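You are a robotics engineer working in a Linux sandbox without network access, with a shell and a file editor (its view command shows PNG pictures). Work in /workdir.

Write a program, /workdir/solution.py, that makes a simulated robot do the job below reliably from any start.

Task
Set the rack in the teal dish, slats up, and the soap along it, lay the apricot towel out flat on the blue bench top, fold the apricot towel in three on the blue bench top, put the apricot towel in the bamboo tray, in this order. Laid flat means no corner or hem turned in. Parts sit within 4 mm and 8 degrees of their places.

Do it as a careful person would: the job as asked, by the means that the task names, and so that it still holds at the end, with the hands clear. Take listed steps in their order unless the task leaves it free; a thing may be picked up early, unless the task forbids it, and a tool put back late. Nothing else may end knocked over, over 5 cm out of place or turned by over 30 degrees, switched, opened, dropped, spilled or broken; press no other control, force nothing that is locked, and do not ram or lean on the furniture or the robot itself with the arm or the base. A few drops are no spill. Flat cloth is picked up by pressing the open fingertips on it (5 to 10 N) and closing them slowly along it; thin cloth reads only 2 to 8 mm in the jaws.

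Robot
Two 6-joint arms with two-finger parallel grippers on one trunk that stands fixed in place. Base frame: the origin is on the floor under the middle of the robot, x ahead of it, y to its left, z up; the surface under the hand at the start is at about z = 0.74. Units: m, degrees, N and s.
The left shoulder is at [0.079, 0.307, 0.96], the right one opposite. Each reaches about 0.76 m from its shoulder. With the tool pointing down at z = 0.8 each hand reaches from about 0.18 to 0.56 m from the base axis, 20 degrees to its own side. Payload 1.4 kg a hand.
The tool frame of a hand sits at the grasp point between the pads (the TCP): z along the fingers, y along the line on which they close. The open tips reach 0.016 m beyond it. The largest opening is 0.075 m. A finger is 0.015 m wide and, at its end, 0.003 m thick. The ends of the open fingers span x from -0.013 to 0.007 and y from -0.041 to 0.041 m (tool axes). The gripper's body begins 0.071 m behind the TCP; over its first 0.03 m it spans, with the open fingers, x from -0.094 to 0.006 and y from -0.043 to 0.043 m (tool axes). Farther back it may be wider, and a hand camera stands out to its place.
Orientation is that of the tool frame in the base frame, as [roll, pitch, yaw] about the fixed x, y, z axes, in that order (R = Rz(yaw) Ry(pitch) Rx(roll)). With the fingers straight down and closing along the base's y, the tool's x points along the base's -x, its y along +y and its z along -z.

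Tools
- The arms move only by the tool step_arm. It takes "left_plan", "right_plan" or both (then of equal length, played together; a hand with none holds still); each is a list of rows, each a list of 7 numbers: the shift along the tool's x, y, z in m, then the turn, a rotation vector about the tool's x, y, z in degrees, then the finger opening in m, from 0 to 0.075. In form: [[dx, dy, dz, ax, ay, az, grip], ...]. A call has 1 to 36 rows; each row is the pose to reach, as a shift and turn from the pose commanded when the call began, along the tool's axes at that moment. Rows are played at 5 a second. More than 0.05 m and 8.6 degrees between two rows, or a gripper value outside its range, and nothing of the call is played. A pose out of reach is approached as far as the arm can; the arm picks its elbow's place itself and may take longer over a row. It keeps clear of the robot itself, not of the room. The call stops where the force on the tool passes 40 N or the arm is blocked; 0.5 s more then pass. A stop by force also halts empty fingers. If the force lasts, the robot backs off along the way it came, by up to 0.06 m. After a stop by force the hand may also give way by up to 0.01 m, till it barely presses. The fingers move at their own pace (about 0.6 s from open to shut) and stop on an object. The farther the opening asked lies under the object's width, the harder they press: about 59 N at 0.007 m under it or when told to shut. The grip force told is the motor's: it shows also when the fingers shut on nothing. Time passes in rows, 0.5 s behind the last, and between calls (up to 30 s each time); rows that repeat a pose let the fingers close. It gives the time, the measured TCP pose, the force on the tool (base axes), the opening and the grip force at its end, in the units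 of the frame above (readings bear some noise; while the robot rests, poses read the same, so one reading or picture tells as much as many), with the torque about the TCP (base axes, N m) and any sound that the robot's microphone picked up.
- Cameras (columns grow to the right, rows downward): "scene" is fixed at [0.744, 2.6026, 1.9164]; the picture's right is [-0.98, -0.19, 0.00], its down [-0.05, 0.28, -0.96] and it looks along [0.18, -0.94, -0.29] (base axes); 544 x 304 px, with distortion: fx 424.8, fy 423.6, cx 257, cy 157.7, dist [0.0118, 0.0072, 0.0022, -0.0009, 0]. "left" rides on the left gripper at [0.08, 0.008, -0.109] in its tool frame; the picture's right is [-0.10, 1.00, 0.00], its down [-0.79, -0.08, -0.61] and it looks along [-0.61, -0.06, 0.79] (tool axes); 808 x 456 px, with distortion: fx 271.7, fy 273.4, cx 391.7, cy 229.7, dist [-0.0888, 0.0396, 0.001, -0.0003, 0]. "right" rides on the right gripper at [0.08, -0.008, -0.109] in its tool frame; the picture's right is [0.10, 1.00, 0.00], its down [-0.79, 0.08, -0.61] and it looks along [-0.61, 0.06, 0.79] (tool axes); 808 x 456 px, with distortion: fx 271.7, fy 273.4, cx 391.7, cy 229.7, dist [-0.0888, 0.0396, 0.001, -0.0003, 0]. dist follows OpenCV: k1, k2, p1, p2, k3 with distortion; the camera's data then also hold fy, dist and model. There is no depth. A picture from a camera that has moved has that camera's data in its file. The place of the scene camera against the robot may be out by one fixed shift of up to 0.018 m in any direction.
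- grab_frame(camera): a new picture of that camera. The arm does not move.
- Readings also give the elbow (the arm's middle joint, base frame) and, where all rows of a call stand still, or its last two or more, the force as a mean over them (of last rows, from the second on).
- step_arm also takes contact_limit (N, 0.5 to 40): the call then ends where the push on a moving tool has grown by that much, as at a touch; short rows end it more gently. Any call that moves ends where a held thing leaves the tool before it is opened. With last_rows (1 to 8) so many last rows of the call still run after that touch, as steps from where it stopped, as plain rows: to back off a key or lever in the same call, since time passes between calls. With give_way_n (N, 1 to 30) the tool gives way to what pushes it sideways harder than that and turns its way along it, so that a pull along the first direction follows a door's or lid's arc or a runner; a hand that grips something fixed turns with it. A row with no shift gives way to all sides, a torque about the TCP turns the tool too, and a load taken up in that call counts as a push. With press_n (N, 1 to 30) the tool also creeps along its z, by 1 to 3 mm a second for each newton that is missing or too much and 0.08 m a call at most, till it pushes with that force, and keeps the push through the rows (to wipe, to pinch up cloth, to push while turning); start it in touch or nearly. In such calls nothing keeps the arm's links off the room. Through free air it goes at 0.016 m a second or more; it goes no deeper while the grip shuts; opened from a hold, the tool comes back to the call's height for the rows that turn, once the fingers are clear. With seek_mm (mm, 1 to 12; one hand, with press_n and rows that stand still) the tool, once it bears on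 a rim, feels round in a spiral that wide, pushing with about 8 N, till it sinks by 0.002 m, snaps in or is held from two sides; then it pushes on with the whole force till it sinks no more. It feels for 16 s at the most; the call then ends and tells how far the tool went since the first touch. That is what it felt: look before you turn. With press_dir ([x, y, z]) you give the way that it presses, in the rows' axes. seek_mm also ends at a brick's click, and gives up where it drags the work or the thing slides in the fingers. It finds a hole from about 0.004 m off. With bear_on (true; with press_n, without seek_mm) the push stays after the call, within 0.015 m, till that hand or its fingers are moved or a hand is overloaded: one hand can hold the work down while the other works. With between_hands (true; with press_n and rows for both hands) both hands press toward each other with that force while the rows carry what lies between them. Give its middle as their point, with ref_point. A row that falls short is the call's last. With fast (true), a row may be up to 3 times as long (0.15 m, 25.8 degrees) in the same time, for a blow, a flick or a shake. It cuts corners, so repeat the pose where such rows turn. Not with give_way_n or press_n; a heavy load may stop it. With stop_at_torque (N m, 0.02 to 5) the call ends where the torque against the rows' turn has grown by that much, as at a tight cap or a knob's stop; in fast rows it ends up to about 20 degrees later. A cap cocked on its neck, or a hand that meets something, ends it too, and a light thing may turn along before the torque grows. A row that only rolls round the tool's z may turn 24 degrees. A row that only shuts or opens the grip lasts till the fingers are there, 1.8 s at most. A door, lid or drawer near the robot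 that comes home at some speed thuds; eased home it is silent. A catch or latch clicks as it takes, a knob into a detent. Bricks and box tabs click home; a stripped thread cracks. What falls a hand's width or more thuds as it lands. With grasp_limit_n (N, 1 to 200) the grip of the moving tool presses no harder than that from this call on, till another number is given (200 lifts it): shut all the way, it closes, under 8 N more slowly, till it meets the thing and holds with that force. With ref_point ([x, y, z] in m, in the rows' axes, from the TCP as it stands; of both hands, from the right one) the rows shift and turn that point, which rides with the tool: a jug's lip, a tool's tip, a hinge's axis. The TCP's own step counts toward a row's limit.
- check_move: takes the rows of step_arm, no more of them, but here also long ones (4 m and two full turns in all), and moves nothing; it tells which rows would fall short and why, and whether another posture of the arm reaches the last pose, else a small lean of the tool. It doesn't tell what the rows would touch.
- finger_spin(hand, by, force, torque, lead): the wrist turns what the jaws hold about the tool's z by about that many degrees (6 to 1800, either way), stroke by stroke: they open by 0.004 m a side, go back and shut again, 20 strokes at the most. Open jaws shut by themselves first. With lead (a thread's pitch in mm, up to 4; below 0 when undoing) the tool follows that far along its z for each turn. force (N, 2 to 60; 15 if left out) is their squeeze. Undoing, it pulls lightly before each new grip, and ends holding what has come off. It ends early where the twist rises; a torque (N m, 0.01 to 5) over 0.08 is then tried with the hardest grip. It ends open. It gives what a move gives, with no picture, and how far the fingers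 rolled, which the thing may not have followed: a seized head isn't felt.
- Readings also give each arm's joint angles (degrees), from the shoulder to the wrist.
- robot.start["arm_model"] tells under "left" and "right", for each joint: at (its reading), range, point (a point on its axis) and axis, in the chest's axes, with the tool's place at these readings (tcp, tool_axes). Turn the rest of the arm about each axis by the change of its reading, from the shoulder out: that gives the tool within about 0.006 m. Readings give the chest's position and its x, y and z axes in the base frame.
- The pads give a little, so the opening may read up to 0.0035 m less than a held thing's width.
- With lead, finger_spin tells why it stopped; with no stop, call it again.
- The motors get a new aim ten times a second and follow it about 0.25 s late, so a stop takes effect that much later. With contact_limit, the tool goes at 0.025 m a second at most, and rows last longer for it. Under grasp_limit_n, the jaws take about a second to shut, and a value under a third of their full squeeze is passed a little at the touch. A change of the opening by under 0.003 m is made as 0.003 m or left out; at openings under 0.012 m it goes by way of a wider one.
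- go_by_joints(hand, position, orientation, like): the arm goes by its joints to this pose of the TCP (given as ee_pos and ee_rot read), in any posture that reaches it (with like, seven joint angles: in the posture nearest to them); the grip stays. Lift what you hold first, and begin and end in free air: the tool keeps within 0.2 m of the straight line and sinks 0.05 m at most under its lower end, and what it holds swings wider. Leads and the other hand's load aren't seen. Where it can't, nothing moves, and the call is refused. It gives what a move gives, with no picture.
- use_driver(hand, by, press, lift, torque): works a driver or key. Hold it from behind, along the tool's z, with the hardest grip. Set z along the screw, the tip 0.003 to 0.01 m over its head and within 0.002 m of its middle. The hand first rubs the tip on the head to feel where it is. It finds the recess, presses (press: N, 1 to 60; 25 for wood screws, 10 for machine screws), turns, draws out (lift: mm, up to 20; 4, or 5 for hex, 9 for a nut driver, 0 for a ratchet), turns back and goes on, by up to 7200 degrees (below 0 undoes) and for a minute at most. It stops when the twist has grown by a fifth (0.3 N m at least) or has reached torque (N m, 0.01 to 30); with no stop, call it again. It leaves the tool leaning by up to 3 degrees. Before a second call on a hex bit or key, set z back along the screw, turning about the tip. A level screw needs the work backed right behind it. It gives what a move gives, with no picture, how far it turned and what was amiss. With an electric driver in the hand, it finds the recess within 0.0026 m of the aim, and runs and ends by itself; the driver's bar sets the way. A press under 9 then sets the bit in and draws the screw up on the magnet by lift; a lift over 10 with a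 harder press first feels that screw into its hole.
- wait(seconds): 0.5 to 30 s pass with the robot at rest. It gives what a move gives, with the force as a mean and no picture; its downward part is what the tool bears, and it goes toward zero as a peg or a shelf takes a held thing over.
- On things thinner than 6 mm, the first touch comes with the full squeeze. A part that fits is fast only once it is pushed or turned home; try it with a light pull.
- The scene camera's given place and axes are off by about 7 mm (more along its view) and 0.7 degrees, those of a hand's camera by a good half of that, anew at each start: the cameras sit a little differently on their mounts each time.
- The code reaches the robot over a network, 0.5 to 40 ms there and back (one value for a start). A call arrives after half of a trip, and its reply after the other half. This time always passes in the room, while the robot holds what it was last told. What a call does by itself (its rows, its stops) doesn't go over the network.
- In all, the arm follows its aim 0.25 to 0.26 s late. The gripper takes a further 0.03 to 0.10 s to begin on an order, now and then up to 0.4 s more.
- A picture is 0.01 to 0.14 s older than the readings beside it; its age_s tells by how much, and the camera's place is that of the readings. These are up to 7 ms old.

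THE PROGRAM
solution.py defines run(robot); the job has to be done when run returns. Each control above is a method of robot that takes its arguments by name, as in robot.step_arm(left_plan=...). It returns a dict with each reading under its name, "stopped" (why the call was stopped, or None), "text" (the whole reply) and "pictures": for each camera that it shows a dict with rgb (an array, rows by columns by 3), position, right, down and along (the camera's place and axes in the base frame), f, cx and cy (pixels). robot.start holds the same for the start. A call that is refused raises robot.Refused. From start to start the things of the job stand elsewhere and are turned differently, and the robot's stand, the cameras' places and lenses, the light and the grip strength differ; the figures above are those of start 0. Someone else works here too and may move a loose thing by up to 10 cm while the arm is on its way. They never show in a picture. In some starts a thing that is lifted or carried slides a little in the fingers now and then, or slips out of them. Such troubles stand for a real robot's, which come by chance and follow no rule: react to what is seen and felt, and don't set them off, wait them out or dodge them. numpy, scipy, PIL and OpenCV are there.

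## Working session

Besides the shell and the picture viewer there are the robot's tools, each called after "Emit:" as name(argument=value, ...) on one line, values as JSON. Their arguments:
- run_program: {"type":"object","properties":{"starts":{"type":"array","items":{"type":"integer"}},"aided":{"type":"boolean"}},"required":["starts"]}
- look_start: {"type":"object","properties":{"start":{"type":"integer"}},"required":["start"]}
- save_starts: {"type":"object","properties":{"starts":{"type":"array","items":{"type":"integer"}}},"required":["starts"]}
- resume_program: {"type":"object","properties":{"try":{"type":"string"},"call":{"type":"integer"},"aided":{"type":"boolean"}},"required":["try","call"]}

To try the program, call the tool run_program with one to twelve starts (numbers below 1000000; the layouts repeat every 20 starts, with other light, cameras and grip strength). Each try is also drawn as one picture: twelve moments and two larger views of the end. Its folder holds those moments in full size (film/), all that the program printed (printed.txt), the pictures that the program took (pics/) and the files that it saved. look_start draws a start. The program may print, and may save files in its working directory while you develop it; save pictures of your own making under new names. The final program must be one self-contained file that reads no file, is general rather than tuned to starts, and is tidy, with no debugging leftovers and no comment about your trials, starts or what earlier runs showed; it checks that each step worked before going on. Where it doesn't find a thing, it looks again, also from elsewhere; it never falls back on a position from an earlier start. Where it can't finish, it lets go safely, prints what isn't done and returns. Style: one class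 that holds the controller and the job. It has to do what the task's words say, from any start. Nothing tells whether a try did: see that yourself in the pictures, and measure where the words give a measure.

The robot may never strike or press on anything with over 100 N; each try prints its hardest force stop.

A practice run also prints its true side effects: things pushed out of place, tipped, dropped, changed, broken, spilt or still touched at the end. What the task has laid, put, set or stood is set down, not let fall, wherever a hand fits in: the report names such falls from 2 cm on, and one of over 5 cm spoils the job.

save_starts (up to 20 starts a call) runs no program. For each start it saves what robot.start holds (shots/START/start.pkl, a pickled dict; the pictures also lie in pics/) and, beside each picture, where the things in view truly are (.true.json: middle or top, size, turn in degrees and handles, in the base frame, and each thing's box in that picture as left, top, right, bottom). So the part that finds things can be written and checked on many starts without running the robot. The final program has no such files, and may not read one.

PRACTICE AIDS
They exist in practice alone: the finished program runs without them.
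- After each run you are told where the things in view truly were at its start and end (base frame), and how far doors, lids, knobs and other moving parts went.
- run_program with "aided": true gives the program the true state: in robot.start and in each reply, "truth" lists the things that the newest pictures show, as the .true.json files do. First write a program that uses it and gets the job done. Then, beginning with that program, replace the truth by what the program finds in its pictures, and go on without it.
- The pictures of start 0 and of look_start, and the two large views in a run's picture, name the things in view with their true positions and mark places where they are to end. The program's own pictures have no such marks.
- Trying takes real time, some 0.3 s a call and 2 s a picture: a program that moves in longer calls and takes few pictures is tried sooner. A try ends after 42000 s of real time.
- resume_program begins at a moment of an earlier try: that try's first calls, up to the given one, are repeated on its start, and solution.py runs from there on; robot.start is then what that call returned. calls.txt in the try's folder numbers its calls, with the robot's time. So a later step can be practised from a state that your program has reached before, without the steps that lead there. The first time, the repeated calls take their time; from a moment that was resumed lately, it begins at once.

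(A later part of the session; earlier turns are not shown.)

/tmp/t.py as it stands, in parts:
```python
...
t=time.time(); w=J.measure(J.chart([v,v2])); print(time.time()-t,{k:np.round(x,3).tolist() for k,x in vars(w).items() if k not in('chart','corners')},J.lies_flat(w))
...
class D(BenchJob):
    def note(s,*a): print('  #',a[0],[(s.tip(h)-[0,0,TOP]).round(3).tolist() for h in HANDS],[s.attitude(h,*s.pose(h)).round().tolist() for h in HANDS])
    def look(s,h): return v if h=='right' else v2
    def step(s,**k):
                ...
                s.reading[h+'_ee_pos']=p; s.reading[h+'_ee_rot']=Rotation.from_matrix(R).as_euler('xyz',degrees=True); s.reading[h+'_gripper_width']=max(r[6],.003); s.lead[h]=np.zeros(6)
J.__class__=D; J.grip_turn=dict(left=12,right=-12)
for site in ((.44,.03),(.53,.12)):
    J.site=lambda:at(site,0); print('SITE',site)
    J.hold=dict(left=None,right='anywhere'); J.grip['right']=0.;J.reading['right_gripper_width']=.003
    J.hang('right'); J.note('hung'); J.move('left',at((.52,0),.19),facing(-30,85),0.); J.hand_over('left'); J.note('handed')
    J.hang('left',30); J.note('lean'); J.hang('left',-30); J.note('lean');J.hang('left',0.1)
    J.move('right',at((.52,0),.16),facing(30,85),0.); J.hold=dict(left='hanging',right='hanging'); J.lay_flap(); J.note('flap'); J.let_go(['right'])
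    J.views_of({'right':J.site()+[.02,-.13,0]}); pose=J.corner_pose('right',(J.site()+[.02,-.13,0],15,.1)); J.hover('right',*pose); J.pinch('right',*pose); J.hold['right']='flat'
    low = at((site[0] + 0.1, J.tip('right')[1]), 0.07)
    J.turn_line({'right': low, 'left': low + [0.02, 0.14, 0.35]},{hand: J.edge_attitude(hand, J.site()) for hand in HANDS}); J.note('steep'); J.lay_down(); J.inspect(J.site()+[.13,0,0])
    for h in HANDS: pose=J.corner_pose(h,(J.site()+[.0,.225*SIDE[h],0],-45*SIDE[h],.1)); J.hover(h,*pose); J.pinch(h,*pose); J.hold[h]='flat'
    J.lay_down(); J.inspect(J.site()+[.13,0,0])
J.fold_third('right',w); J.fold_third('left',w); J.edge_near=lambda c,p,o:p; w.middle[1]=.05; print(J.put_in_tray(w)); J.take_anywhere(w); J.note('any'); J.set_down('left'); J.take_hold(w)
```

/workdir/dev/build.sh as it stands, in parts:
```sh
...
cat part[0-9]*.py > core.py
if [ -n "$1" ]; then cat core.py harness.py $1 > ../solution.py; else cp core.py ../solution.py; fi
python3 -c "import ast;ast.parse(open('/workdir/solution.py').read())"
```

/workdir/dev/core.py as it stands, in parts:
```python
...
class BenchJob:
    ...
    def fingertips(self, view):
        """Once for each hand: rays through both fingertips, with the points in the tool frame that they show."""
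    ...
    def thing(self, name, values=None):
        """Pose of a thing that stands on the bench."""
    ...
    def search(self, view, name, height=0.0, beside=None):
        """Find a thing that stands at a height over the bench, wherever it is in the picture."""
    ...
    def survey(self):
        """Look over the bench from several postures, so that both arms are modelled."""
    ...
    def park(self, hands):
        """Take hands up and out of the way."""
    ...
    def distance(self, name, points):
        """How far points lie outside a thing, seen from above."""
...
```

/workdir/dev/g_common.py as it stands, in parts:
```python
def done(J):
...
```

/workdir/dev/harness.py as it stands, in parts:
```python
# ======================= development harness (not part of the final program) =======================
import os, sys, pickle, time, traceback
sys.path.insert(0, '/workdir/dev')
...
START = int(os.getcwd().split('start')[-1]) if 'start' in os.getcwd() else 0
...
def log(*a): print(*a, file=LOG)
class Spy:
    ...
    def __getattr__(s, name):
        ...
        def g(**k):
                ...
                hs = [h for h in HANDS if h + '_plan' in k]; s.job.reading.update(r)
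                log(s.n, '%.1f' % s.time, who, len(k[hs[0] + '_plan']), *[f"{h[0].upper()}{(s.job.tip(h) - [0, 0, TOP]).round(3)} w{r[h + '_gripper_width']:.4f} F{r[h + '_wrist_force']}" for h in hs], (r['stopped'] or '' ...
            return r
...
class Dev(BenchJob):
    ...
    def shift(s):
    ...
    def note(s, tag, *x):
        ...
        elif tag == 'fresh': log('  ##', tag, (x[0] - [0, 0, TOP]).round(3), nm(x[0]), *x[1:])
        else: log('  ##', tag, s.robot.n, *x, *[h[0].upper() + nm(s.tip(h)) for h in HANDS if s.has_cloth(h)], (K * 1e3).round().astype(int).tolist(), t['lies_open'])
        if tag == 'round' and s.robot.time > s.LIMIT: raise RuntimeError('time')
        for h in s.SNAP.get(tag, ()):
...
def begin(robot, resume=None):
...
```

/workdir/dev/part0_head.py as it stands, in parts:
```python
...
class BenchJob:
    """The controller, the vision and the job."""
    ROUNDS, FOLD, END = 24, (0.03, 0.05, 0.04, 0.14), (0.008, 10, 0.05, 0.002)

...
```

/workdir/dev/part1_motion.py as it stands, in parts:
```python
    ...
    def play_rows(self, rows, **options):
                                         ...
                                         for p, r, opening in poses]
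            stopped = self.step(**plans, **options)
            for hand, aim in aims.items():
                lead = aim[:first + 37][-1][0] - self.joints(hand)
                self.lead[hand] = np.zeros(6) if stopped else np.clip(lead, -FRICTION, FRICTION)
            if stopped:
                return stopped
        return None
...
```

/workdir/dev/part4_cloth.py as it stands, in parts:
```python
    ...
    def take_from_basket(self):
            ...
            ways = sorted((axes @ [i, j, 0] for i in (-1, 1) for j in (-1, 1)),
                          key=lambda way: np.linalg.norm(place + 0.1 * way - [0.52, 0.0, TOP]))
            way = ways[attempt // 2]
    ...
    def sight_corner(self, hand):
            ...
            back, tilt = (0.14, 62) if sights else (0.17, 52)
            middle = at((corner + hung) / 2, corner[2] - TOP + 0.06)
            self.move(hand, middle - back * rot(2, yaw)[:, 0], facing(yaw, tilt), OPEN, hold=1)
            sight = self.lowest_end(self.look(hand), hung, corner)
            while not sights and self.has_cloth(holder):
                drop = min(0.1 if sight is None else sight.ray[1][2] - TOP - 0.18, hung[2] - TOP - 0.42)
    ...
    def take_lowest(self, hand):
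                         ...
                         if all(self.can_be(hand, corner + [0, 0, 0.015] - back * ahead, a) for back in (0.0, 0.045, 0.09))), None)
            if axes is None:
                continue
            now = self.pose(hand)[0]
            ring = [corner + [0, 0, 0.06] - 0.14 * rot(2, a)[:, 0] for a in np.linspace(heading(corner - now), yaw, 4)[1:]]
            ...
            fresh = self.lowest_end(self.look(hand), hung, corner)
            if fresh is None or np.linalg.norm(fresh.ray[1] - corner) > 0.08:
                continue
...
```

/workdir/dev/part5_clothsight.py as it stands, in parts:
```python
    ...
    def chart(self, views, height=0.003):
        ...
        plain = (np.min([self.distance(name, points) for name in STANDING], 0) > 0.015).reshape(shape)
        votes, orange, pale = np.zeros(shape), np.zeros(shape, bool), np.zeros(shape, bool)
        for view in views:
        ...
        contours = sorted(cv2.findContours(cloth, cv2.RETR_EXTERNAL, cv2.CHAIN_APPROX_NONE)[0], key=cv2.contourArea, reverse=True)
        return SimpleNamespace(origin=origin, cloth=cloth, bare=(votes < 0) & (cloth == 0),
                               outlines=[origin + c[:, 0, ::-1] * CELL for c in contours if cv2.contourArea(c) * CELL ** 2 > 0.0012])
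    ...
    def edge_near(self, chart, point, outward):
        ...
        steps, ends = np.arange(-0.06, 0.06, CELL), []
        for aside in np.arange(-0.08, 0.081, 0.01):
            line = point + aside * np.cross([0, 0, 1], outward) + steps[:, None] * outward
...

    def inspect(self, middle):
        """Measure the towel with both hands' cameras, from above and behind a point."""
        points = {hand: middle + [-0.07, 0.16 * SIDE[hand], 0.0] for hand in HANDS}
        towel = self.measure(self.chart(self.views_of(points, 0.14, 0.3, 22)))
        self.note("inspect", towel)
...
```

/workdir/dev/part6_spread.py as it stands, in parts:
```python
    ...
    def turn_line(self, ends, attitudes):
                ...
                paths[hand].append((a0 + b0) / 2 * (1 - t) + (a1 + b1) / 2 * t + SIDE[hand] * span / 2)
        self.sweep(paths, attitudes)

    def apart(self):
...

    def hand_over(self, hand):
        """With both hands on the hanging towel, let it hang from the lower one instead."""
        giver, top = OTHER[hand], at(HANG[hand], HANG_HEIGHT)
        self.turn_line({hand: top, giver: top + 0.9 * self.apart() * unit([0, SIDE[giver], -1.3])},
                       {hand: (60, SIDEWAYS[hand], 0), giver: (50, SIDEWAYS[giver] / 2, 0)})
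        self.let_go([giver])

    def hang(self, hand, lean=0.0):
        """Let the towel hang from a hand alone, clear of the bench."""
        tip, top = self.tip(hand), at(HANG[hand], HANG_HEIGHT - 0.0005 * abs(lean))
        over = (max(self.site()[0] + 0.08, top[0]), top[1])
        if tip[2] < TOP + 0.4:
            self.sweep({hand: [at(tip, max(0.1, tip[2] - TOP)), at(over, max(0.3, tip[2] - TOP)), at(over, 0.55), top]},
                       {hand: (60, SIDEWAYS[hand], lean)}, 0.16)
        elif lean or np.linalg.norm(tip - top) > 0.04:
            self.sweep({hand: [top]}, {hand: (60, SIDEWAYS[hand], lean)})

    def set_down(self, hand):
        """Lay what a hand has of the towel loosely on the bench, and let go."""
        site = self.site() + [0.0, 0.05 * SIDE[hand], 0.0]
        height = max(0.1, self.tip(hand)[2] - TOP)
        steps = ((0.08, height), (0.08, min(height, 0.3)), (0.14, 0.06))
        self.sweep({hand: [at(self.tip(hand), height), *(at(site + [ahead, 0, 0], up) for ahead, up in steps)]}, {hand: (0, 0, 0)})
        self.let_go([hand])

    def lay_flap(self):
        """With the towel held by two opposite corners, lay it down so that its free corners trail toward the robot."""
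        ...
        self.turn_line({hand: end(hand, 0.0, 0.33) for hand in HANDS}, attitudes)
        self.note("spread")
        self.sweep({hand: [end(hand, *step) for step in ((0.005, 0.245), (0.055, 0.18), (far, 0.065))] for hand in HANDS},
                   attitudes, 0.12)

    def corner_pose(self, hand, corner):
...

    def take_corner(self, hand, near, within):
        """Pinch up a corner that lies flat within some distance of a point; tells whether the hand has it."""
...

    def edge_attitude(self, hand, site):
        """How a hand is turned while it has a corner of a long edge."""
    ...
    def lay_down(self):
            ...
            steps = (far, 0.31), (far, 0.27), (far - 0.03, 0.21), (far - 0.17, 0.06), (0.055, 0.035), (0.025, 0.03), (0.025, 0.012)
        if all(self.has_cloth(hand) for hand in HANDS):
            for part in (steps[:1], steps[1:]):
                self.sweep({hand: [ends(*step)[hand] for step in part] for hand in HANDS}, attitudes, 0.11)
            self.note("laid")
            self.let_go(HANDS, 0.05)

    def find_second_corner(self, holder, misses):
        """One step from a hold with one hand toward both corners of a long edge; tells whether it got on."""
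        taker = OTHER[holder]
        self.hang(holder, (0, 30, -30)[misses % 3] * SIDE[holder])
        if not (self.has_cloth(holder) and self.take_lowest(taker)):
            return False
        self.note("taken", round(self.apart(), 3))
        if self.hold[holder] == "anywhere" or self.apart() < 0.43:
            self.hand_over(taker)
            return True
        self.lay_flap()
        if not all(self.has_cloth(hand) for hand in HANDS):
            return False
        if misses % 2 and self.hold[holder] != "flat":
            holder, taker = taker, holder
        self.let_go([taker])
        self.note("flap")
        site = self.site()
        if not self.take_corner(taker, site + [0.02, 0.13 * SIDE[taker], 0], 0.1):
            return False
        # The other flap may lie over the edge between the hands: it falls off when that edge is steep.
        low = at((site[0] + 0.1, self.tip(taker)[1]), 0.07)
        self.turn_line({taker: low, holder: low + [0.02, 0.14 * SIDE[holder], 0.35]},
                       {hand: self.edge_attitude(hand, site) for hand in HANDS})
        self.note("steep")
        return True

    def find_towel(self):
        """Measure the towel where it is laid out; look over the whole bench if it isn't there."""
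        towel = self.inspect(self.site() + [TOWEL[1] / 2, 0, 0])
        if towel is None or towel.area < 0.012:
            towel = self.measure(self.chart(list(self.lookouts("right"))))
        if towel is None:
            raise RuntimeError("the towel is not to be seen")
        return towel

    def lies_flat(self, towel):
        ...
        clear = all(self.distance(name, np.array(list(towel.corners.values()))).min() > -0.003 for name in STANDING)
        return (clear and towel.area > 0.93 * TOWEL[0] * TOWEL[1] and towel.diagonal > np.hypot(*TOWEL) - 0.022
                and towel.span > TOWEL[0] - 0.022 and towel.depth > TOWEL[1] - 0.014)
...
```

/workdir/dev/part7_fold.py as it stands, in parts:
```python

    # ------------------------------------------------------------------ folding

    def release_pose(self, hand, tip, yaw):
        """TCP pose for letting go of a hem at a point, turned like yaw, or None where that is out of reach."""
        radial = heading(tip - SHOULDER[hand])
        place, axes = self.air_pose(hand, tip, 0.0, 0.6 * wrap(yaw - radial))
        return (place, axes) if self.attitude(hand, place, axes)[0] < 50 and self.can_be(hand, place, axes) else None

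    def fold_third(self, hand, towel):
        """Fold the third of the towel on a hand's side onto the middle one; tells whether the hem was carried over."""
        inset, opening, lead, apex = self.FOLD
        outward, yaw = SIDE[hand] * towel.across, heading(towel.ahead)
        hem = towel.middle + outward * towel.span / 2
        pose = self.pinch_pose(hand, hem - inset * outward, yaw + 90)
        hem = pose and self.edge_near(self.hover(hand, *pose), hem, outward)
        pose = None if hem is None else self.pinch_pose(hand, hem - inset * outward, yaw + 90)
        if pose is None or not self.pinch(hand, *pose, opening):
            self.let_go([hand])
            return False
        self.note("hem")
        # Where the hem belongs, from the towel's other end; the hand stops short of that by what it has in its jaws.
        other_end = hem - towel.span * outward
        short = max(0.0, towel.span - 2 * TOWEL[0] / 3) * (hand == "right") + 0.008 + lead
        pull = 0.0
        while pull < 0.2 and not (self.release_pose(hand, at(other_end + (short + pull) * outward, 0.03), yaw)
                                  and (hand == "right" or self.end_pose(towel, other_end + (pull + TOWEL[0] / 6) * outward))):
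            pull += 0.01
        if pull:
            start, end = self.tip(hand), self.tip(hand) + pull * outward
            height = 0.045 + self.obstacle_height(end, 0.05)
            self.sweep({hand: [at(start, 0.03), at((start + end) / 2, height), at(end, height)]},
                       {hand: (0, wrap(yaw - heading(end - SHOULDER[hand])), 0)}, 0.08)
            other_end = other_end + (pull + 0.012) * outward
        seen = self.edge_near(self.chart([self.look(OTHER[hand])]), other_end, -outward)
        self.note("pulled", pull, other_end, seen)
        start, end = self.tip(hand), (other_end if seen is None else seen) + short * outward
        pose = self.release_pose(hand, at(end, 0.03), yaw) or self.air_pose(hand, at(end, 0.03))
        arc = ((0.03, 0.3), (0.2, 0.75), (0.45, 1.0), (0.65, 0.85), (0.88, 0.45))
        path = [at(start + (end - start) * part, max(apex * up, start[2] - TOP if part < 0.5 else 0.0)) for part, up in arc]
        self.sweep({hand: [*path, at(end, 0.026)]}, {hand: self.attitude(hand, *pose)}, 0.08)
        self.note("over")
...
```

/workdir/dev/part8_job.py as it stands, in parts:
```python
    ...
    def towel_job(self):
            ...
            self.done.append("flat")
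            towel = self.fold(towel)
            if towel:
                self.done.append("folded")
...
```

```bash
cd /workdir/dev; python3 - <<'E'
import re
def sub(f,a,b,n=1):
    s=open(f).read(); assert s.count(a)>=1,(f,a); open(f,'w').write(s.replace(a,b) if n==0 else s.replace(a,b,n))
def cut(f,a,b,new):
    s=open(f).read(); i=s.index(a); j=s.index(b,i) if b else len(s); open(f,'w').write(s[:i]+new+s[j:])

# ---- motion: notice rows that fall short
sub('part1_motion.py','''            stopped = self.step(**plans, **options)
            for hand, aim in aims.items():
''','''            stopped = self.step(**plans, **options)
            if any(np.linalg.norm(self.forward(hand, aim[:first + 37][-1][0])[0] - self.read_pose(hand)[0]) > 0.04
                   for hand, aim in aims.items()):
                stopped = stopped or "fell short"
            for hand, aim in aims.items():
''')

# ---- chart: things beside the cloth count as bare
sub('part5_clothsight.py',"bare=(votes < 0) & (cloth == 0),","bare=((votes < 0) | beside_basket) & (cloth == 0),")
sub('part5_clothsight.py',"        votes, orange, pale =","        beside_basket = (self.distance(\"basket\", points) < 0.02).reshape(shape)\n        votes, orange, pale =")

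# ---- basket: always the side nearest the robot's middle first
sub('part4_cloth.py',"key=lambda way: np.linalg.norm(place + 0.1 * way - [0.52, 0.0, TOP]))","key=lambda way: way[0] - 2 * way[1])")

# ---- sighting: never low, never through things
cut('part4_cloth.py',"            middle = at((corner + hung) / 2","            sight = self.lowest_end(self.look(hand), hung, corner)\n            while",
'''            middle = at((corner + hung) / 2, np.clip(corner[2] - TOP, 0.09, 0.3) + 0.06)
            if self.move(hand, middle - back * rot(2, yaw)[:, 0], facing(yaw, tilt), OPEN, hold=1):
                break
''')
sub('part4_cloth.py','''            if axes is None:
                continue
            now =''','''            if axes is None or corner[2] < TOP + 0.075:
                continue
            now =''')
sub('part4_cloth.py',"np.linalg.norm(fresh.ray[1] - corner) > 0.08:","np.linalg.norm(fresh.ray[1] - corner) > 0.08 or fresh.ray[1][2] < TOP + 0.07:")

f='part6_spread.py'
sub(f,"        self.sweep(paths, attitudes)\n","        return self.sweep(paths, attitudes)\n")
cut(f,"    def hand_over(","    def set_down(",'''    def hand_over(self, hand):
        """With both hands on the hanging towel, bring them level and let go with the other one."""
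        site, half = self.site(), 0.45 * self.apart()
        self.turn_line({h: at(site + [0.1, half * SIDE[h], 0], 0.3) for h in HANDS}, {h: (40, SIDEWAYS[h], 0) for h in HANDS})
        if self.has_cloth(hand):
            self.let_go([OTHER[hand]])

    def make_room(self, hand):
        """Take a free hand out of the middle of the bench."""
        if self.tip(hand)[1] * SIDE[hand] < 0.17:
            self.rise([hand], 0.13)
            self.move(hand, *self.air_pose(hand, at((0.42, 0.24 * SIDE[hand]), 0.22), 40), OPEN)

    def hang(self, hand, lean=0.0):
        """Let the towel hang from a hand alone, clear of the bench; tells whether it does."""
        tip, top = self.tip(hand), at(HANG[hand], HANG_HEIGHT - 0.0005 * abs(lean))
        ahead, height = max(self.site()[0] + 0.08, top[0]), tip[2] - TOP
        path = [top]
        if height < 0.4:
            self.make_room(OTHER[hand])
            path = [at(tip, max(0.1, height)), at((ahead, 0.7 * tip[1]), max(0.33, height)), at((ahead, 0.3 * tip[1]), 0.55), top]
        if lean or np.linalg.norm(tip - top) > 0.04:
            self.sweep({hand: path}, {hand: (60, SIDEWAYS[hand], lean)}, 0.16)
        return self.has_cloth(hand) and np.linalg.norm(self.tip(hand) - top) < 0.05

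''')
sub(f,'''        site = self.site() + [0.0, 0.05 * SIDE[hand], 0.0]
''','''        self.make_room(OTHER[hand])
        site = self.site() + [0.0, 0.05 * SIDE[hand], 0.0]
''')
cut(f,"    def take_corner(","    def edge_attitude(",'''    def corners_near(self, hand, point):
        """The corners that lie flat around a point and point toward the robot."""
        corners = self.corners_in(self.chart(self.views_of({hand: point})))
        self.note("corners", corners)
        return [corner for corner in corners if abs(corner[1]) < 100]

    def take_corner(self, hand, corners, near, within):
        """Pinch up one of the corners that lie within some distance of a point; tells whether the hand has it."""
        corners = [c for c in corners if np.linalg.norm(c[0] - near) < within and self.corner_pose(hand, c)]
        for corner in (2 * sorted(corners, key=lambda c: np.linalg.norm(c[0] - near) - c[2]))[:2]:
            again = [c for c in self.corners_in(self.hover(hand, *self.corner_pose(hand, corner)))
                     if np.linalg.norm(c[0] - corner[0]) < 0.03]
            self.note("again", again)
            pose = self.corner_pose(hand, again[0]) if again else None
            if pose is None:
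                continue
            if self.pinch(hand, *pose) and self.width(hand) < 0.0065:
                self.hold[hand] = "flat"
                self.grip_turn[hand] = wrap(heading(pose[1][:, 1]) - 90 - again[0][1])
                return True
            self.let_go([hand])
        return False

    def take_near_corner(self, hand, towel):
        """Pinch up the towel's near corner on a hand's side, if it lies flat."""
        near, inward = towel.corners[-1, SIDE[hand]], heading(towel.ahead) - 45 * SIDE[hand]
        if self.lies_flat(towel) and self.take_corner(hand, [(near, inward, 0.1)], near, 0.04):
            return True
        return self.take_corner(hand, self.corners_near(hand, near), near, 0.07)

    def draw_nearer(self, hand, point):
        """Rake cloth that lies too far out for a pinch toward the robot, with shut fingertips."""
        back = unit((SHOULDER[hand] - point) * [1, 1, 0])
        self.rise([hand], 0.12)
        self.follow({hand: [(*self.air_pose(hand, at(point, height), 0, SIDEWAYS[hand]), 0.0) for height in (0.12, 0.04)]})
        axes = self.pose(hand)[1]
        rows = [[float(v) for v in (*(axes.T @ back * length), 0, 0, 0, 0)] for length in np.r_[[0.0] * 12, np.arange(1, 9) * 0.011]]
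        self.step(**{hand + "_plan": rows}, press_n=5, press_dir=[float(v) for v in -axes[2]])
        self.move(hand, self.pose(hand)[0] + [0, 0, 0.1], opening=OPEN)

    def take_anywhere(self, towel):
        """Pinch the towel up wherever a hand gets at it."""
        depth = cv2.distanceTransform(towel.chart.cloth, cv2.DIST_L2, 3) * CELL
        cells = np.argwhere(depth[::5, ::5] > min(0.022, 0.7 * depth.max())) * 5
        points = np.c_[towel.chart.origin + cells * CELL, np.full(len(cells), TOP)]
        outline = towel.chart.outlines[0].astype(np.float32)
        points = [p for p in points if cv2.pointPolygonTest(outline, (p[0], p[1]), False) > 0 and self.distance("dish", p) > 0.045
                  and min(abs(self.distance(name, p)) for name in ("tray", "basket")) > 0.035]
        options = sorted(((np.linalg.norm((p - SHOULDER[hand])[:2]), hand, p) for p in points for hand in HANDS), key=lambda o: o[0])
        if not options:
            raise RuntimeError("the towel lies where no hand gets at it")
        poses = [(hand, self.pinch_pose(hand, point)) for _, hand, point in options[:72:6]]
        poses = [(hand, pose) for hand, pose in poses if pose]
        if not poses:
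            self.draw_nearer(*options[0][1:])
        for hand, pose in poses[::3]:
            self.make_room(OTHER[hand])
            self.hover(hand, pose[0] + [0, 0, 0.03], pose[1])
            if self.pinch(hand, *pose, 0.055, pile=0.035):
                self.hold[hand] = "anywhere"
                return
            self.let_go([hand])

    def take_hold(self, towel):
        """Pinch up both near corners of a towel that lies nearly flat, else one corner, else any part of it."""
        nearly_flat = towel.area > 0.82 * TOWEL[0] * TOWEL[1] and abs(towel.span - TOWEL[0]) < 0.04
        for hand in HANDS:
            if nearly_flat or (towel.area > 0.03 and not any(self.hold.values())):
                self.take_near_corner(hand, towel)
        if not any(self.hold.values()):
            self.take_anywhere(towel)

''')
cut(f,"        if all(self.has_cloth(hand) for hand in HANDS):\n            for part","    def find_towel(",'''        for part in (steps[:1], steps[1:]):
            if not self.both_hold():
                return
            self.sweep({hand: [ends(*step)[hand] for step in part] for hand in HANDS}, attitudes, 0.11)
        self.note("laid")
        if self.both_hold():
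            self.let_go(HANDS, 0.05)

    def both_hold(self):
        return all(self.has_cloth(hand) for hand in HANDS)

    def find_second_corner(self, holder, misses):
        """One step from a hold with one hand toward both corners of a long edge; tells whether it got on."""
        taker = OTHER[holder]
        if not (self.hang(holder, (0, 30, -30)[misses % 3] * SIDE[holder]) and self.take_lowest(taker)):
            return False
        self.note("taken", round(self.apart(), 3))
        if self.hold[holder] == "anywhere" or self.apart() < 0.37:
            self.hand_over(taker)
            return True
        self.lay_flap()
        if not self.both_hold():
            return False
        self.let_go([taker])
        self.note("flap")
        site = self.site()
        places = {hand: site + [0.02, 0.13 * SIDE[hand], 0] for hand in HANDS}
        corners = self.corners_near(taker, places[taker])
        free = {hand: any(np.linalg.norm(c[0] - places[hand]) < 0.1 for c in corners) for hand in HANDS}
        if free[holder] and not free[taker]:
            self.let_go([holder])
            self.take_corner(holder, self.corners_near(holder, places[holder]), places[holder], 0.1)
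            return self.hold[holder] is not None
        if not self.take_corner(taker, corners, places[taker], 0.1):
            return False
        if not free[holder] and self.hold[holder] == "hanging":
            # The other flap is rolled up; it unrolls when the towel hangs from the new corner alone.
            self.let_go([holder])
            return True
        # The other flap may lie over the edge between the hands: it falls off when that edge is steep.
        low = at((site[0] + 0.1, self.tip(taker)[1]), 0.07)
        self.turn_line({taker: low, holder: low + [0.02, 0.14 * SIDE[holder], 0.35]},
                       {hand: self.edge_attitude(hand, site) for hand in HANDS})
        self.note("steep")
        return True

''')
sub(f,"        self.note(\"spread\")\n        self.sweep(","        self.note(\"spread\")\n        if self.both_hold():\n            self.sweep(")
sub(f,"\n                   attitudes, 0.12)","\n                       attitudes, 0.12)")
sub(f,"towel.area > 0.93 * TOWEL[0] * TOWEL[1] and towel.diagonal > np.hypot(*TOWEL) - 0.022","towel.area > 0.94 * TOWEL[0] * TOWEL[1] and towel.diagonal > np.hypot(*TOWEL) - 0.023")

open('part7_fold.py','w').write('''
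    # ------------------------------------------------------------------ folding

    def take_short_edge(self, towel):
        """Get both corners of the flat towel's right end in hand; its far corner is out of reach at first.

        The towel is lifted by its near corners and laid down askew, so that this far corner trails
        within reach of the left hand.
        """
        if not all(self.take_near_corner(hand, towel) for hand in HANDS):
            return False
        site = self.site()
        near = max(site[0] + 0.02, 0.48)
        far = min(near + 0.25, 0.76)
        if self.TURN == "U":
            attitudes = {"left": self.edge_attitude("left", site), "right": (0, 50, 0)}
            self.turn_line({"right": at((near, 0.14), 0.33), "left": at((far, 0.42), 0.33)}, attitudes)
            self.note("askew")
            if not self.both_hold():
                return False
            self.sweep({"right": [at((near, 0.14), 0.26), at((near + 0.025, 0.1), 0.2), at((near + 0.12, -0.1), 0.06)],
                        "left": [at((far, 0.42), 0.26), at((far, 0.39), 0.2), at((far, 0.25), 0.1)]}, attitudes, 0.11)
            self.let_go(["left"], 0.05)
            self.note("trailed")
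            corner = at((near + 0.01, 0.07), 0.0)
            return self.has_cloth("right") and self.take_corner("left", self.corners_near("left", corner), corner, 0.1)
        start = {hand: self.tip(hand) for hand in HANDS}
        attitudes = {"left": (0, -20, 0), "right": (0, -60, 0)}
        self.sweep({"right": [at(start["right"] + [0.04, 0.03, 0], 0.2), at((near + 0.07, -0.08), 0.24), at((near + 0.02, 0.15), 0.045)],
                    "left": [at(start["left"] + [0.08, 0.0, 0], 0.1), at((far - 0.04, 0.25), 0.14), at((far, 0.42), 0.1)]}, attitudes, 0.11)
        self.let_go(HANDS, 0.05)
        self.note("trailed")
        for hand, corner in (("left", at((near, 0.16), 0.0)), ("right", at((near + 0.08, -0.08), 0.0))):
            if not self.take_corner(hand, self.corners_near(hand, corner), corner, 0.1):
                return False
        return True

    def fold(self):
        """Lower the towel by the corners of one end, to and fro, so that it lies in three layers; gives its measures."""
        site = self.site()
        far_side = np.array([site[0] + 0.165, np.clip(site[1], 0.03, 0.06)])
        attitudes = {hand: self.edge_attitude(hand, site) for hand in HANDS}
        if self.TURN == "U":
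            attitudes["right"] = (0, 75, 0)

        def ends(back, height):
            return {hand: at(far_side + [-back, (TOWEL[1] / 2 - 0.028) * SIDE[hand]], height) for hand in HANDS}

        for stroke, first, second, last in self.FOLD:
            self.turn_line(ends(0.02, 0.49), attitudes)
            self.note("long curtain")
            for steps in (((0.0, 0.47),), ((0.0, 0.43), (stroke, first)), ((0.007, second),), ((last, 0.05),)):
                if not self.both_hold():
                    return None
                self.sweep({hand: [ends(*step)[hand] for step in steps] for hand in HANDS}, attitudes, 0.09)
                self.note("stroke")
        self.let_go(HANDS, 0.035)
        towel = self.inspect(at(far_side - [0.075, 0.0], 0.0), 0.012)
        return towel if self.is_folded(towel) else None

    @staticmethod
    def is_folded(towel):
        """Whether the towel's outline is a neat rectangle of its width by a third of its length."""
        if towel is None:
            return False
        short, long = sorted((towel.span, towel.depth))
        return abs(short - TOWEL[0] / 3) < 0.04 and abs(long - TOWEL[1]) < 0.035 and towel.area > 0.85 * short * long

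    # ------------------------------------------------------------------ into the tray

    def end_pose(self, towel, end):
        """The left hand's TCP pose for taking an end of the folded towel, with one finger on it and one beside it."""
        inset, lean, opening, _ = self.END
        tip = at(end - inset * towel.across, opening / 2 * np.sin(np.radians(lean)))
        pose = self.pinch_pose("left", tip, heading(towel.across))
        if pose is None:
            return None
        axes = turn(-lean * towel.ahead) @ pose[1]
        return tip - axes @ TIP, axes

    def take_stack(self, towel):
        """Pinch all three layers of the folded towel at its left end."""
        hand, end = "left", towel.middle + towel.across * towel.span / 2
        pose = self.end_pose(towel, end)
        self.make_room(OTHER[hand])
        end = pose and self.edge_near(self.hover(hand, pose[0] + [0, 0, 0.02], pose[1]), end, towel.across)
        pose = None if end is None else self.end_pose(towel, end)
        if pose is not None and self.pinch(hand, *pose, self.END[2], 9, pile=0.03) and self.width(hand) > self.END[3]:
            return True
        self.note("thin", self.width(hand))
        self.let_go([hand])
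        return False

    def put_in_tray(self, towel):
        """Carry the folded towel by one end and lay it in the tray; tells whether it lies there."""
        hand = "left"
        self.views_of({hand: self.thing("tray")[0]}, 0.1, 0.25, 15)
        for _ in range(3):
            if self.take_stack(towel):
                break
            towel = self.inspect(towel.middle, 0.012)
            if not self.is_folded(towel):
                return False
        else:
            return False
        self.note("stack", self.width(hand))
        self.hold[hand] = "anywhere"
        start = self.tip(hand)
        place, axes = self.thing("tray")
        along = axes[:, 0] * np.sign(axes[0, 0])
        yaw = wrap(heading(self.pose(hand)[1][:, 1]) - 90)

        def carry(points, yaw, speed):
            roll = np.clip(yaw - heading(points[-1] - SHOULDER[hand]), -104, 104)
            self.sweep({hand: points}, {hand: (0, roll, 0)}, speed)
            return self.has_cloth(hand)

        def over_tray(ahead, height):
            return at(place + (ahead - TOWEL[1] / 2) * along, height)

        lift = [at(start - aside * towel.across, height) for aside, height in ((0.0, 0.05), (0.05, 0.18), (0.11, 0.31))]
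        lower = [over_tray(*step) for step in ((0.26, 0.26), (0.23, 0.21), (0.14, 0.14), (0.06, 0.07), (0.02, 0.04), (0.02, 0.024))]
        turned = yaw + heading(along) + 90 - heading(towel.ahead)
        for tag, points, angle, speed in (("lifted", lift, yaw, 0.1), ("over tray", [over_tray(0.26, 0.31)], turned, 0.1), ("down", lower, turned, 0.08)):
            if not carry(points, angle, speed):
                return False
            self.note(tag)
        self.set_grip([hand], 0.03, 3)
        self.hold[hand] = None
        self.follow({hand: [(self.pose(hand)[0] + shift, None, None) for shift in ([0, 0, 0.01] - 0.008 * along, [0, 0, 0.06] - 0.03 * along)]},
                    pace=0.012)
        return self.in_tray()

    def in_tray(self):
        """Whether the towel lies folded inside the tray."""
        place = self.thing("tray")[0]
        views = [view for aside in (-0.06, 0.06) for view in self.views_of({"left": place + [0.03, aside, 0]}, 0.06, 0.27, 5)]
        towel = self.measure(self.chart(views, 0.018))
        self.note("inspect", towel)
        return self.is_folded(towel) and all(self.distance("tray", c) < 0.008 for c in towel.corners.values())
''')
sub('part5_clothsight.py',"def inspect(self, middle):","def inspect(self, middle, height=0.003):")
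sub('part5_clothsight.py',"self.views_of(points, 0.14, 0.3, 22)))","self.views_of(points, 0.14, 0.3, 22), height))")
sub('part5_clothsight.py',"for aside in np.arange(-0.08, 0.081, 0.01):","for aside in np.arange(-0.04, 0.041, 0.005):")
sub('part8_job.py',"            towel = self.fold(towel)\n","            towel = self.take_short_edge(towel) and self.fold()\n")
sub('part0_head.py',"    ROUNDS, FOLD, END = 24, (0.03, 0.05, 0.04, 0.14), (0.008, 10, 0.05, 0.002)","    ROUNDS, FOLD, END, TURN = 24, [(0.14, 0.3, 0.16, 0.115)], (0.012, 9, 0.06, 0.004), \"U\"")

# ---- harness
sub('harness.py',"(r['stopped'] or '')[:60])","(r['stopped'] or '')[:90], *[x[:200] for x in r['text'].splitlines() if re.search('short|reach|clear of|itself', x)][:1])")
sub('harness.py',"import os, sys,","import re, os, sys,")
sub('harness.py',"(K * 1e3).round().astype(int).tolist(), t['lies_open'])\n        if tag == 'round'","(K * 1e3).round().astype(int).tolist(), *(['box', ((np.array(t['corners']) + s.shift())[:, :2] * 1e3).round().astype(int).tolist(), 'top', int((t['top_z'] - TOP) * 1e3)] if tag in ('stroke', 'down') else []), t['lies_open'])\n        if tag == 'round'")
E
cat > /tmp/m.py <<'E'
def run(robot):
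    J = begin(robot); J.LIMIT=320; V=START//20
    J.TURN='UQ'[V%3==2]
    A=[(0.14,0.285,0.135,0.115),(0.14,0.315,0.18,0.115),(0.16,0.30,0.16,0.125),(0.125,0.30,0.16,0.11)]
    J.FOLD=[A[START%4],(0.14,0.3,0.16,0.115)]
    J.SNAP=dict(lifted=['left'],down=['left'],stack=['left'])
    try:
        J.survey(); log('## site',J.site()); J.towel_job(); print('DONE')
    except RuntimeError as e: print(e)
    except Exception: print(traceback.format_exc()[-600:])
    print(J.done); done(J)
E
cat g_common.py /tmp/m.py > m.py; ./build.sh m.py; python3 - <<'E'
s=open('/tmp/t.py').read()
a=s.index("J.__class__=D")
s=s[:a]+'''J.__class__=D; J.grip_turn=dict(left=12,right=-12)
def corner(h,c):
    pose=J.corner_pose(h,c); print('   pinch',h,c[0][:2],pose and J.attitude(h,*pose).round())
    if pose: J.hover(h,*pose); J.pinch(h,*pose); J.hold[h]='flat'
    return True
J.corners_near=lambda h,p:(J.views_of({h:p}),[(p,0.,.1)])[1]
J.take_corner=lambda h,cs,n,w:corner(h,cs[0])
J.lies_flat=lambda t:True; J.is_folded=lambda t:True; J.edge_near=lambda c,p,o:p
for site,T in (((.44,.03),'U'),((.54,.06),'U'),((.54,.06),'Q')):
    J.site=lambda:at(site,0); print('SITE',site,T); J.TURN=T
    w.corners={(-1,s):J.site()+[0,.22*s,0] for s in(1,-1)}
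    J.park(HANDS); print(J.take_short_edge(w)); J.fold()
    w.middle=at((site[0]+.09,.05),0); w.span=.26
    if T=='U': J.END=(.012,9,.06,.002); print(J.put_in_tray(w))
J.hold=dict(left=None,right='anywhere'); J.grip['right']=0.;J.reading['right_gripper_width']=.003
print(J.hang('right')); J.move('left',at((.52,0),.25),facing(-30,85),0.); J.hand_over('left'); J.note('handed'); print(J.hang('left',30))
J.draw_nearer('right',at((.78,-.1),0)); J.note('raked'); J.take_anywhere(w); J.note('any'); J.set_down('left'); J.take_hold(w)
'''
open('/tmp/t.py','w').write(s)
E
PYTHONPATH=$PYTHONPATH:. python3 /tmp/t.py | tail -n +3 | sed 's/0\./\./g; s/\.0\b//g; s/, /,/g'
```

```text
SITE (.44,.03) U
   pinch left [.44 .25] [ -. -23.   .]
   pinch right [ .44 -.19] [-. 15.  .]
  # askew [[.73,.425,.325],[.478,.14,.336]] [[67,-23,],[51,5,-]]
  # trailed [[.68,.292,.191],[.6,-.101,.054]] [[45,-22,],[19,5,]]
   pinch left [.49 .07] [ 7. 37.  5.]
True
  # long curtain [[.584,.137,.495],[.581,-.073,.501]] [[69,-23,],[67,75,-]]
  # stroke [[.603,.134,.475],[.603,-.074,.475]] [[68,-22,-],[66,75,]]
  # stroke [[.461,.13,.303],[.461,-.071,.303]] [[2,-22,-],[2,75,]]
  # stroke [[.598,.136,.152],[.599,-.075,.155]] [[25,-23,],[23,75,-]]
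  # stroke [[.484,.131,.043],[.484,-.072,.043]] [[-1,-22,-],[-1,75,]]
  # inspect [[.323,.23,.301],[.329,-.187,.301]] [[22,,],[22,-,-]]
  # stack [[.533,.176,.045],[.329,-.187,.301]] [[5,15,-8],[22,-,-]]
  # lifted [[.53,.065,.315],[.329,-.187,.301]] [[36,26,],[22,-,-]]
  # over tray [[.56,.543,.302],[.329,-.187,.301]] [[36,62,-],[22,-,-]]
  # down [[.321,.557,.02],[.329,-.187,.301]] [[-,42,],[22,-,-]]
  # inspect [[.411,.576,.266],[.329,-.187,.301]] [[16,,],[22,-,-]]
False
SITE (.54,.06) U
   pinch left [.54 .28] [  5. -3.  -3.]
   pinch right [ .54 -.16] [12. 15.  3.]
  # askew [[.761,.425,.325],[.559,.141,.328]] [[74,-29,],[61,5,-]]
  # trailed [[.709,.297,.189],[.681,-.101,.055]] [[53,-28,],[36,5,]]
   pinch left [.57 .07] [24. 27. 13.]
True
  # long curtain [[.682,.167,.502],[.681,-.042,.502]] [[84,-29,],[86,75,-]]
  # stroke [[.708,.163,.464],[.708,-.042,.463]] [[82,-28,-],[86,75,]]
  # stroke [[.563,.158,.291],[.561,-.04,.304]] [[32,-28,-],[36,75,]]
  # stroke [[.698,.167,.15],[.701,-.046,.155]] [[43,-29,],[47,75,-]]
  # stroke [[.584,.16,.041],[.584,-.041,.04]] [[14,-28,-],[17,75,]]
  # inspect [[.42,.245,.304],[.43,-.153,.306]] [[23,,],[23,-,]]
  # stack [[.623,.177,.047],[.419,-.241,.222]] [[26,1,-5],[41,,]]
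  # lifted [[.619,.066,.315],[.419,-.241,.222]] [[51,17,],[41,,]]
  # over tray [[.56,.543,.302],[.419,-.241,.222]] [[37,57,-],[41,,]]
  # down [[.321,.557,.02],[.419,-.241,.222]] [[-,37,],[41,,]]
  # inspect [[.411,.576,.266],[.419,-.241,.222]] [[16,,],[41,,]]
False
SITE (.54,.06) Q
   pinch left [.54 .28] [  5. -3.  -3.]
   pinch right [ .54 -.16] [12. 15.  3.]
  # trailed [[.707,.455,.189],[.531,.155,.139]] [[56,-2,1],[45,-6,1]]
   pinch left [.56 .16] [17. 22.  7.]
   pinch right [ .64 -.08] [ 4. -17. -15.]
True
  # long curtain [[.682,.167,.502],[.68,-.041,.502]] [[84,-29,],[92,15,]]
  # stroke [[.708,.163,.464],[.709,-.045,.464]] [[82,-28,-],[91,14,-]]
  # stroke [[.563,.158,.291],[.564,-.038,.295]] [[32,-28,-],[41,14,]]
  # stroke [[.698,.167,.15],[.699,-.047,.15]] [[43,-29,],[52,15,-]]
  # stroke [[.584,.16,.041],[.584,-.04,.041]] [[14,-28,-],[24,14,]]
  # inspect [[.419,.245,.302],[.429,-.153,.306]] [[22,,],[23,-1,]]
True
  # handed [[.642,.239,.295],[.594,-.199,.392]] [[39,-98,-],[41,97,]]
True
  # raked [[.516,.032,.623],[.692,-.121,.11]] [[92,-98,3],[61,98,-]]
  # any [[.49,.253,.045],[.418,-.24,.222]] [[1,-,],[4,-,]]
   pinch left [.54 .28] [  5. -3.  -3.]
```

```bash
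cd /workdir/dev; ls; cat m.py | tail -40; wc -l part*.py ../solution.py
```

```text
__pycache__
build.sh
common.py
core.py
ev.sh
g_common.py
harness.py
kin.py
lab.py
last.sh
lg.sh
m.py
m_fric.py
m_g1.py
m_parts.py
old
old_air_cloth.txt
overlay.py
part0_head.py
part1_motion.py
part2_vision.py
part3_parts.py
part4_cloth.py
part5_clothsight.py
part6_spread.py
part7_fold.py
part8_job.py
part9_tail.py
relook.py
replay0.py
replay1.py
sh.py
shapefit.py
sheet.py
study.py
study2.py
study3.py
def done(J):
    J.robot.save(); t=J.towel_truth(); print(J.robot.n,'w',J.width('left'),J.width('right'),'sim',J.robot.time,'real', round(time.time() - J.robot.t0))
def grab(J,h,pt,along=None,op=0.05,force=7,pile=.008):
    o=J.pinch_pose(h,at(pt,0),along); log('  pinch pose',h,pt,along,o and (round(heading(o[1][:,1])-90),round(np.degrees(np.arccos(-o[1][2,2])))))
    if o is None: raise RuntimeError('no pinch pose')
    p,R=o
    J.rise([h],0.09); J.follow({h:[(p+[0,0,.09],R,op),(p+[0,0,.05],R,op)]},hold=1); J.look(h)
    ok=J.pinch(h,p,R,op,force,pile); J.look(h); J.say('pinched %s %.4f'%(ok,J.width(h))); return ok
def prep(J):
    J.survey(); J.park(['left'])
    if 'basket' not in J.found: J.find('basket','right')
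    if 'tray' not in J.found: J.find('tray','left')
def near(J,h):
    K=J.corners(); d=np.linalg.norm(K-J.tip(h),axis=1); return 'ABCD'[d.argmin()]+' %.3f'%d.min()
def run(robot):
    J = begin(robot); J.LIMIT=320; V=START//20
    J.TURN='UQ'[V%3==2]
    A=[(0.14,0.285,0.135,0.115),(0.14,0.315,0.18,0.115),(0.16,0.30,0.16,0.125),(0.125,0.30,0.16,0.11)]
    J.FOLD=[A[START%4],(0.14,0.3,0.16,0.115)]
    J.SNAP=dict(lifted=['left'],down=['left'],stack=['left'])
    try:
        J.survey(); log('## site',J.site()); J.towel_job(); print('DONE')
    except RuntimeError as e: print(e)
    except Exception: print(traceback.format_exc()[-600:])
    print(J.done); done(J)
   144 part0_head.py
   174 part1_motion.py
   376 part2_vision.py
   231 part3_parts.py
   218 part4_cloth.py
   108 part5_clothsight.py
   277 part6_spread.py
   140 part7_fold.py
    18 part8_job.py
     3 part9_tail.py
  1795 ../solution.py
  3484 total
```

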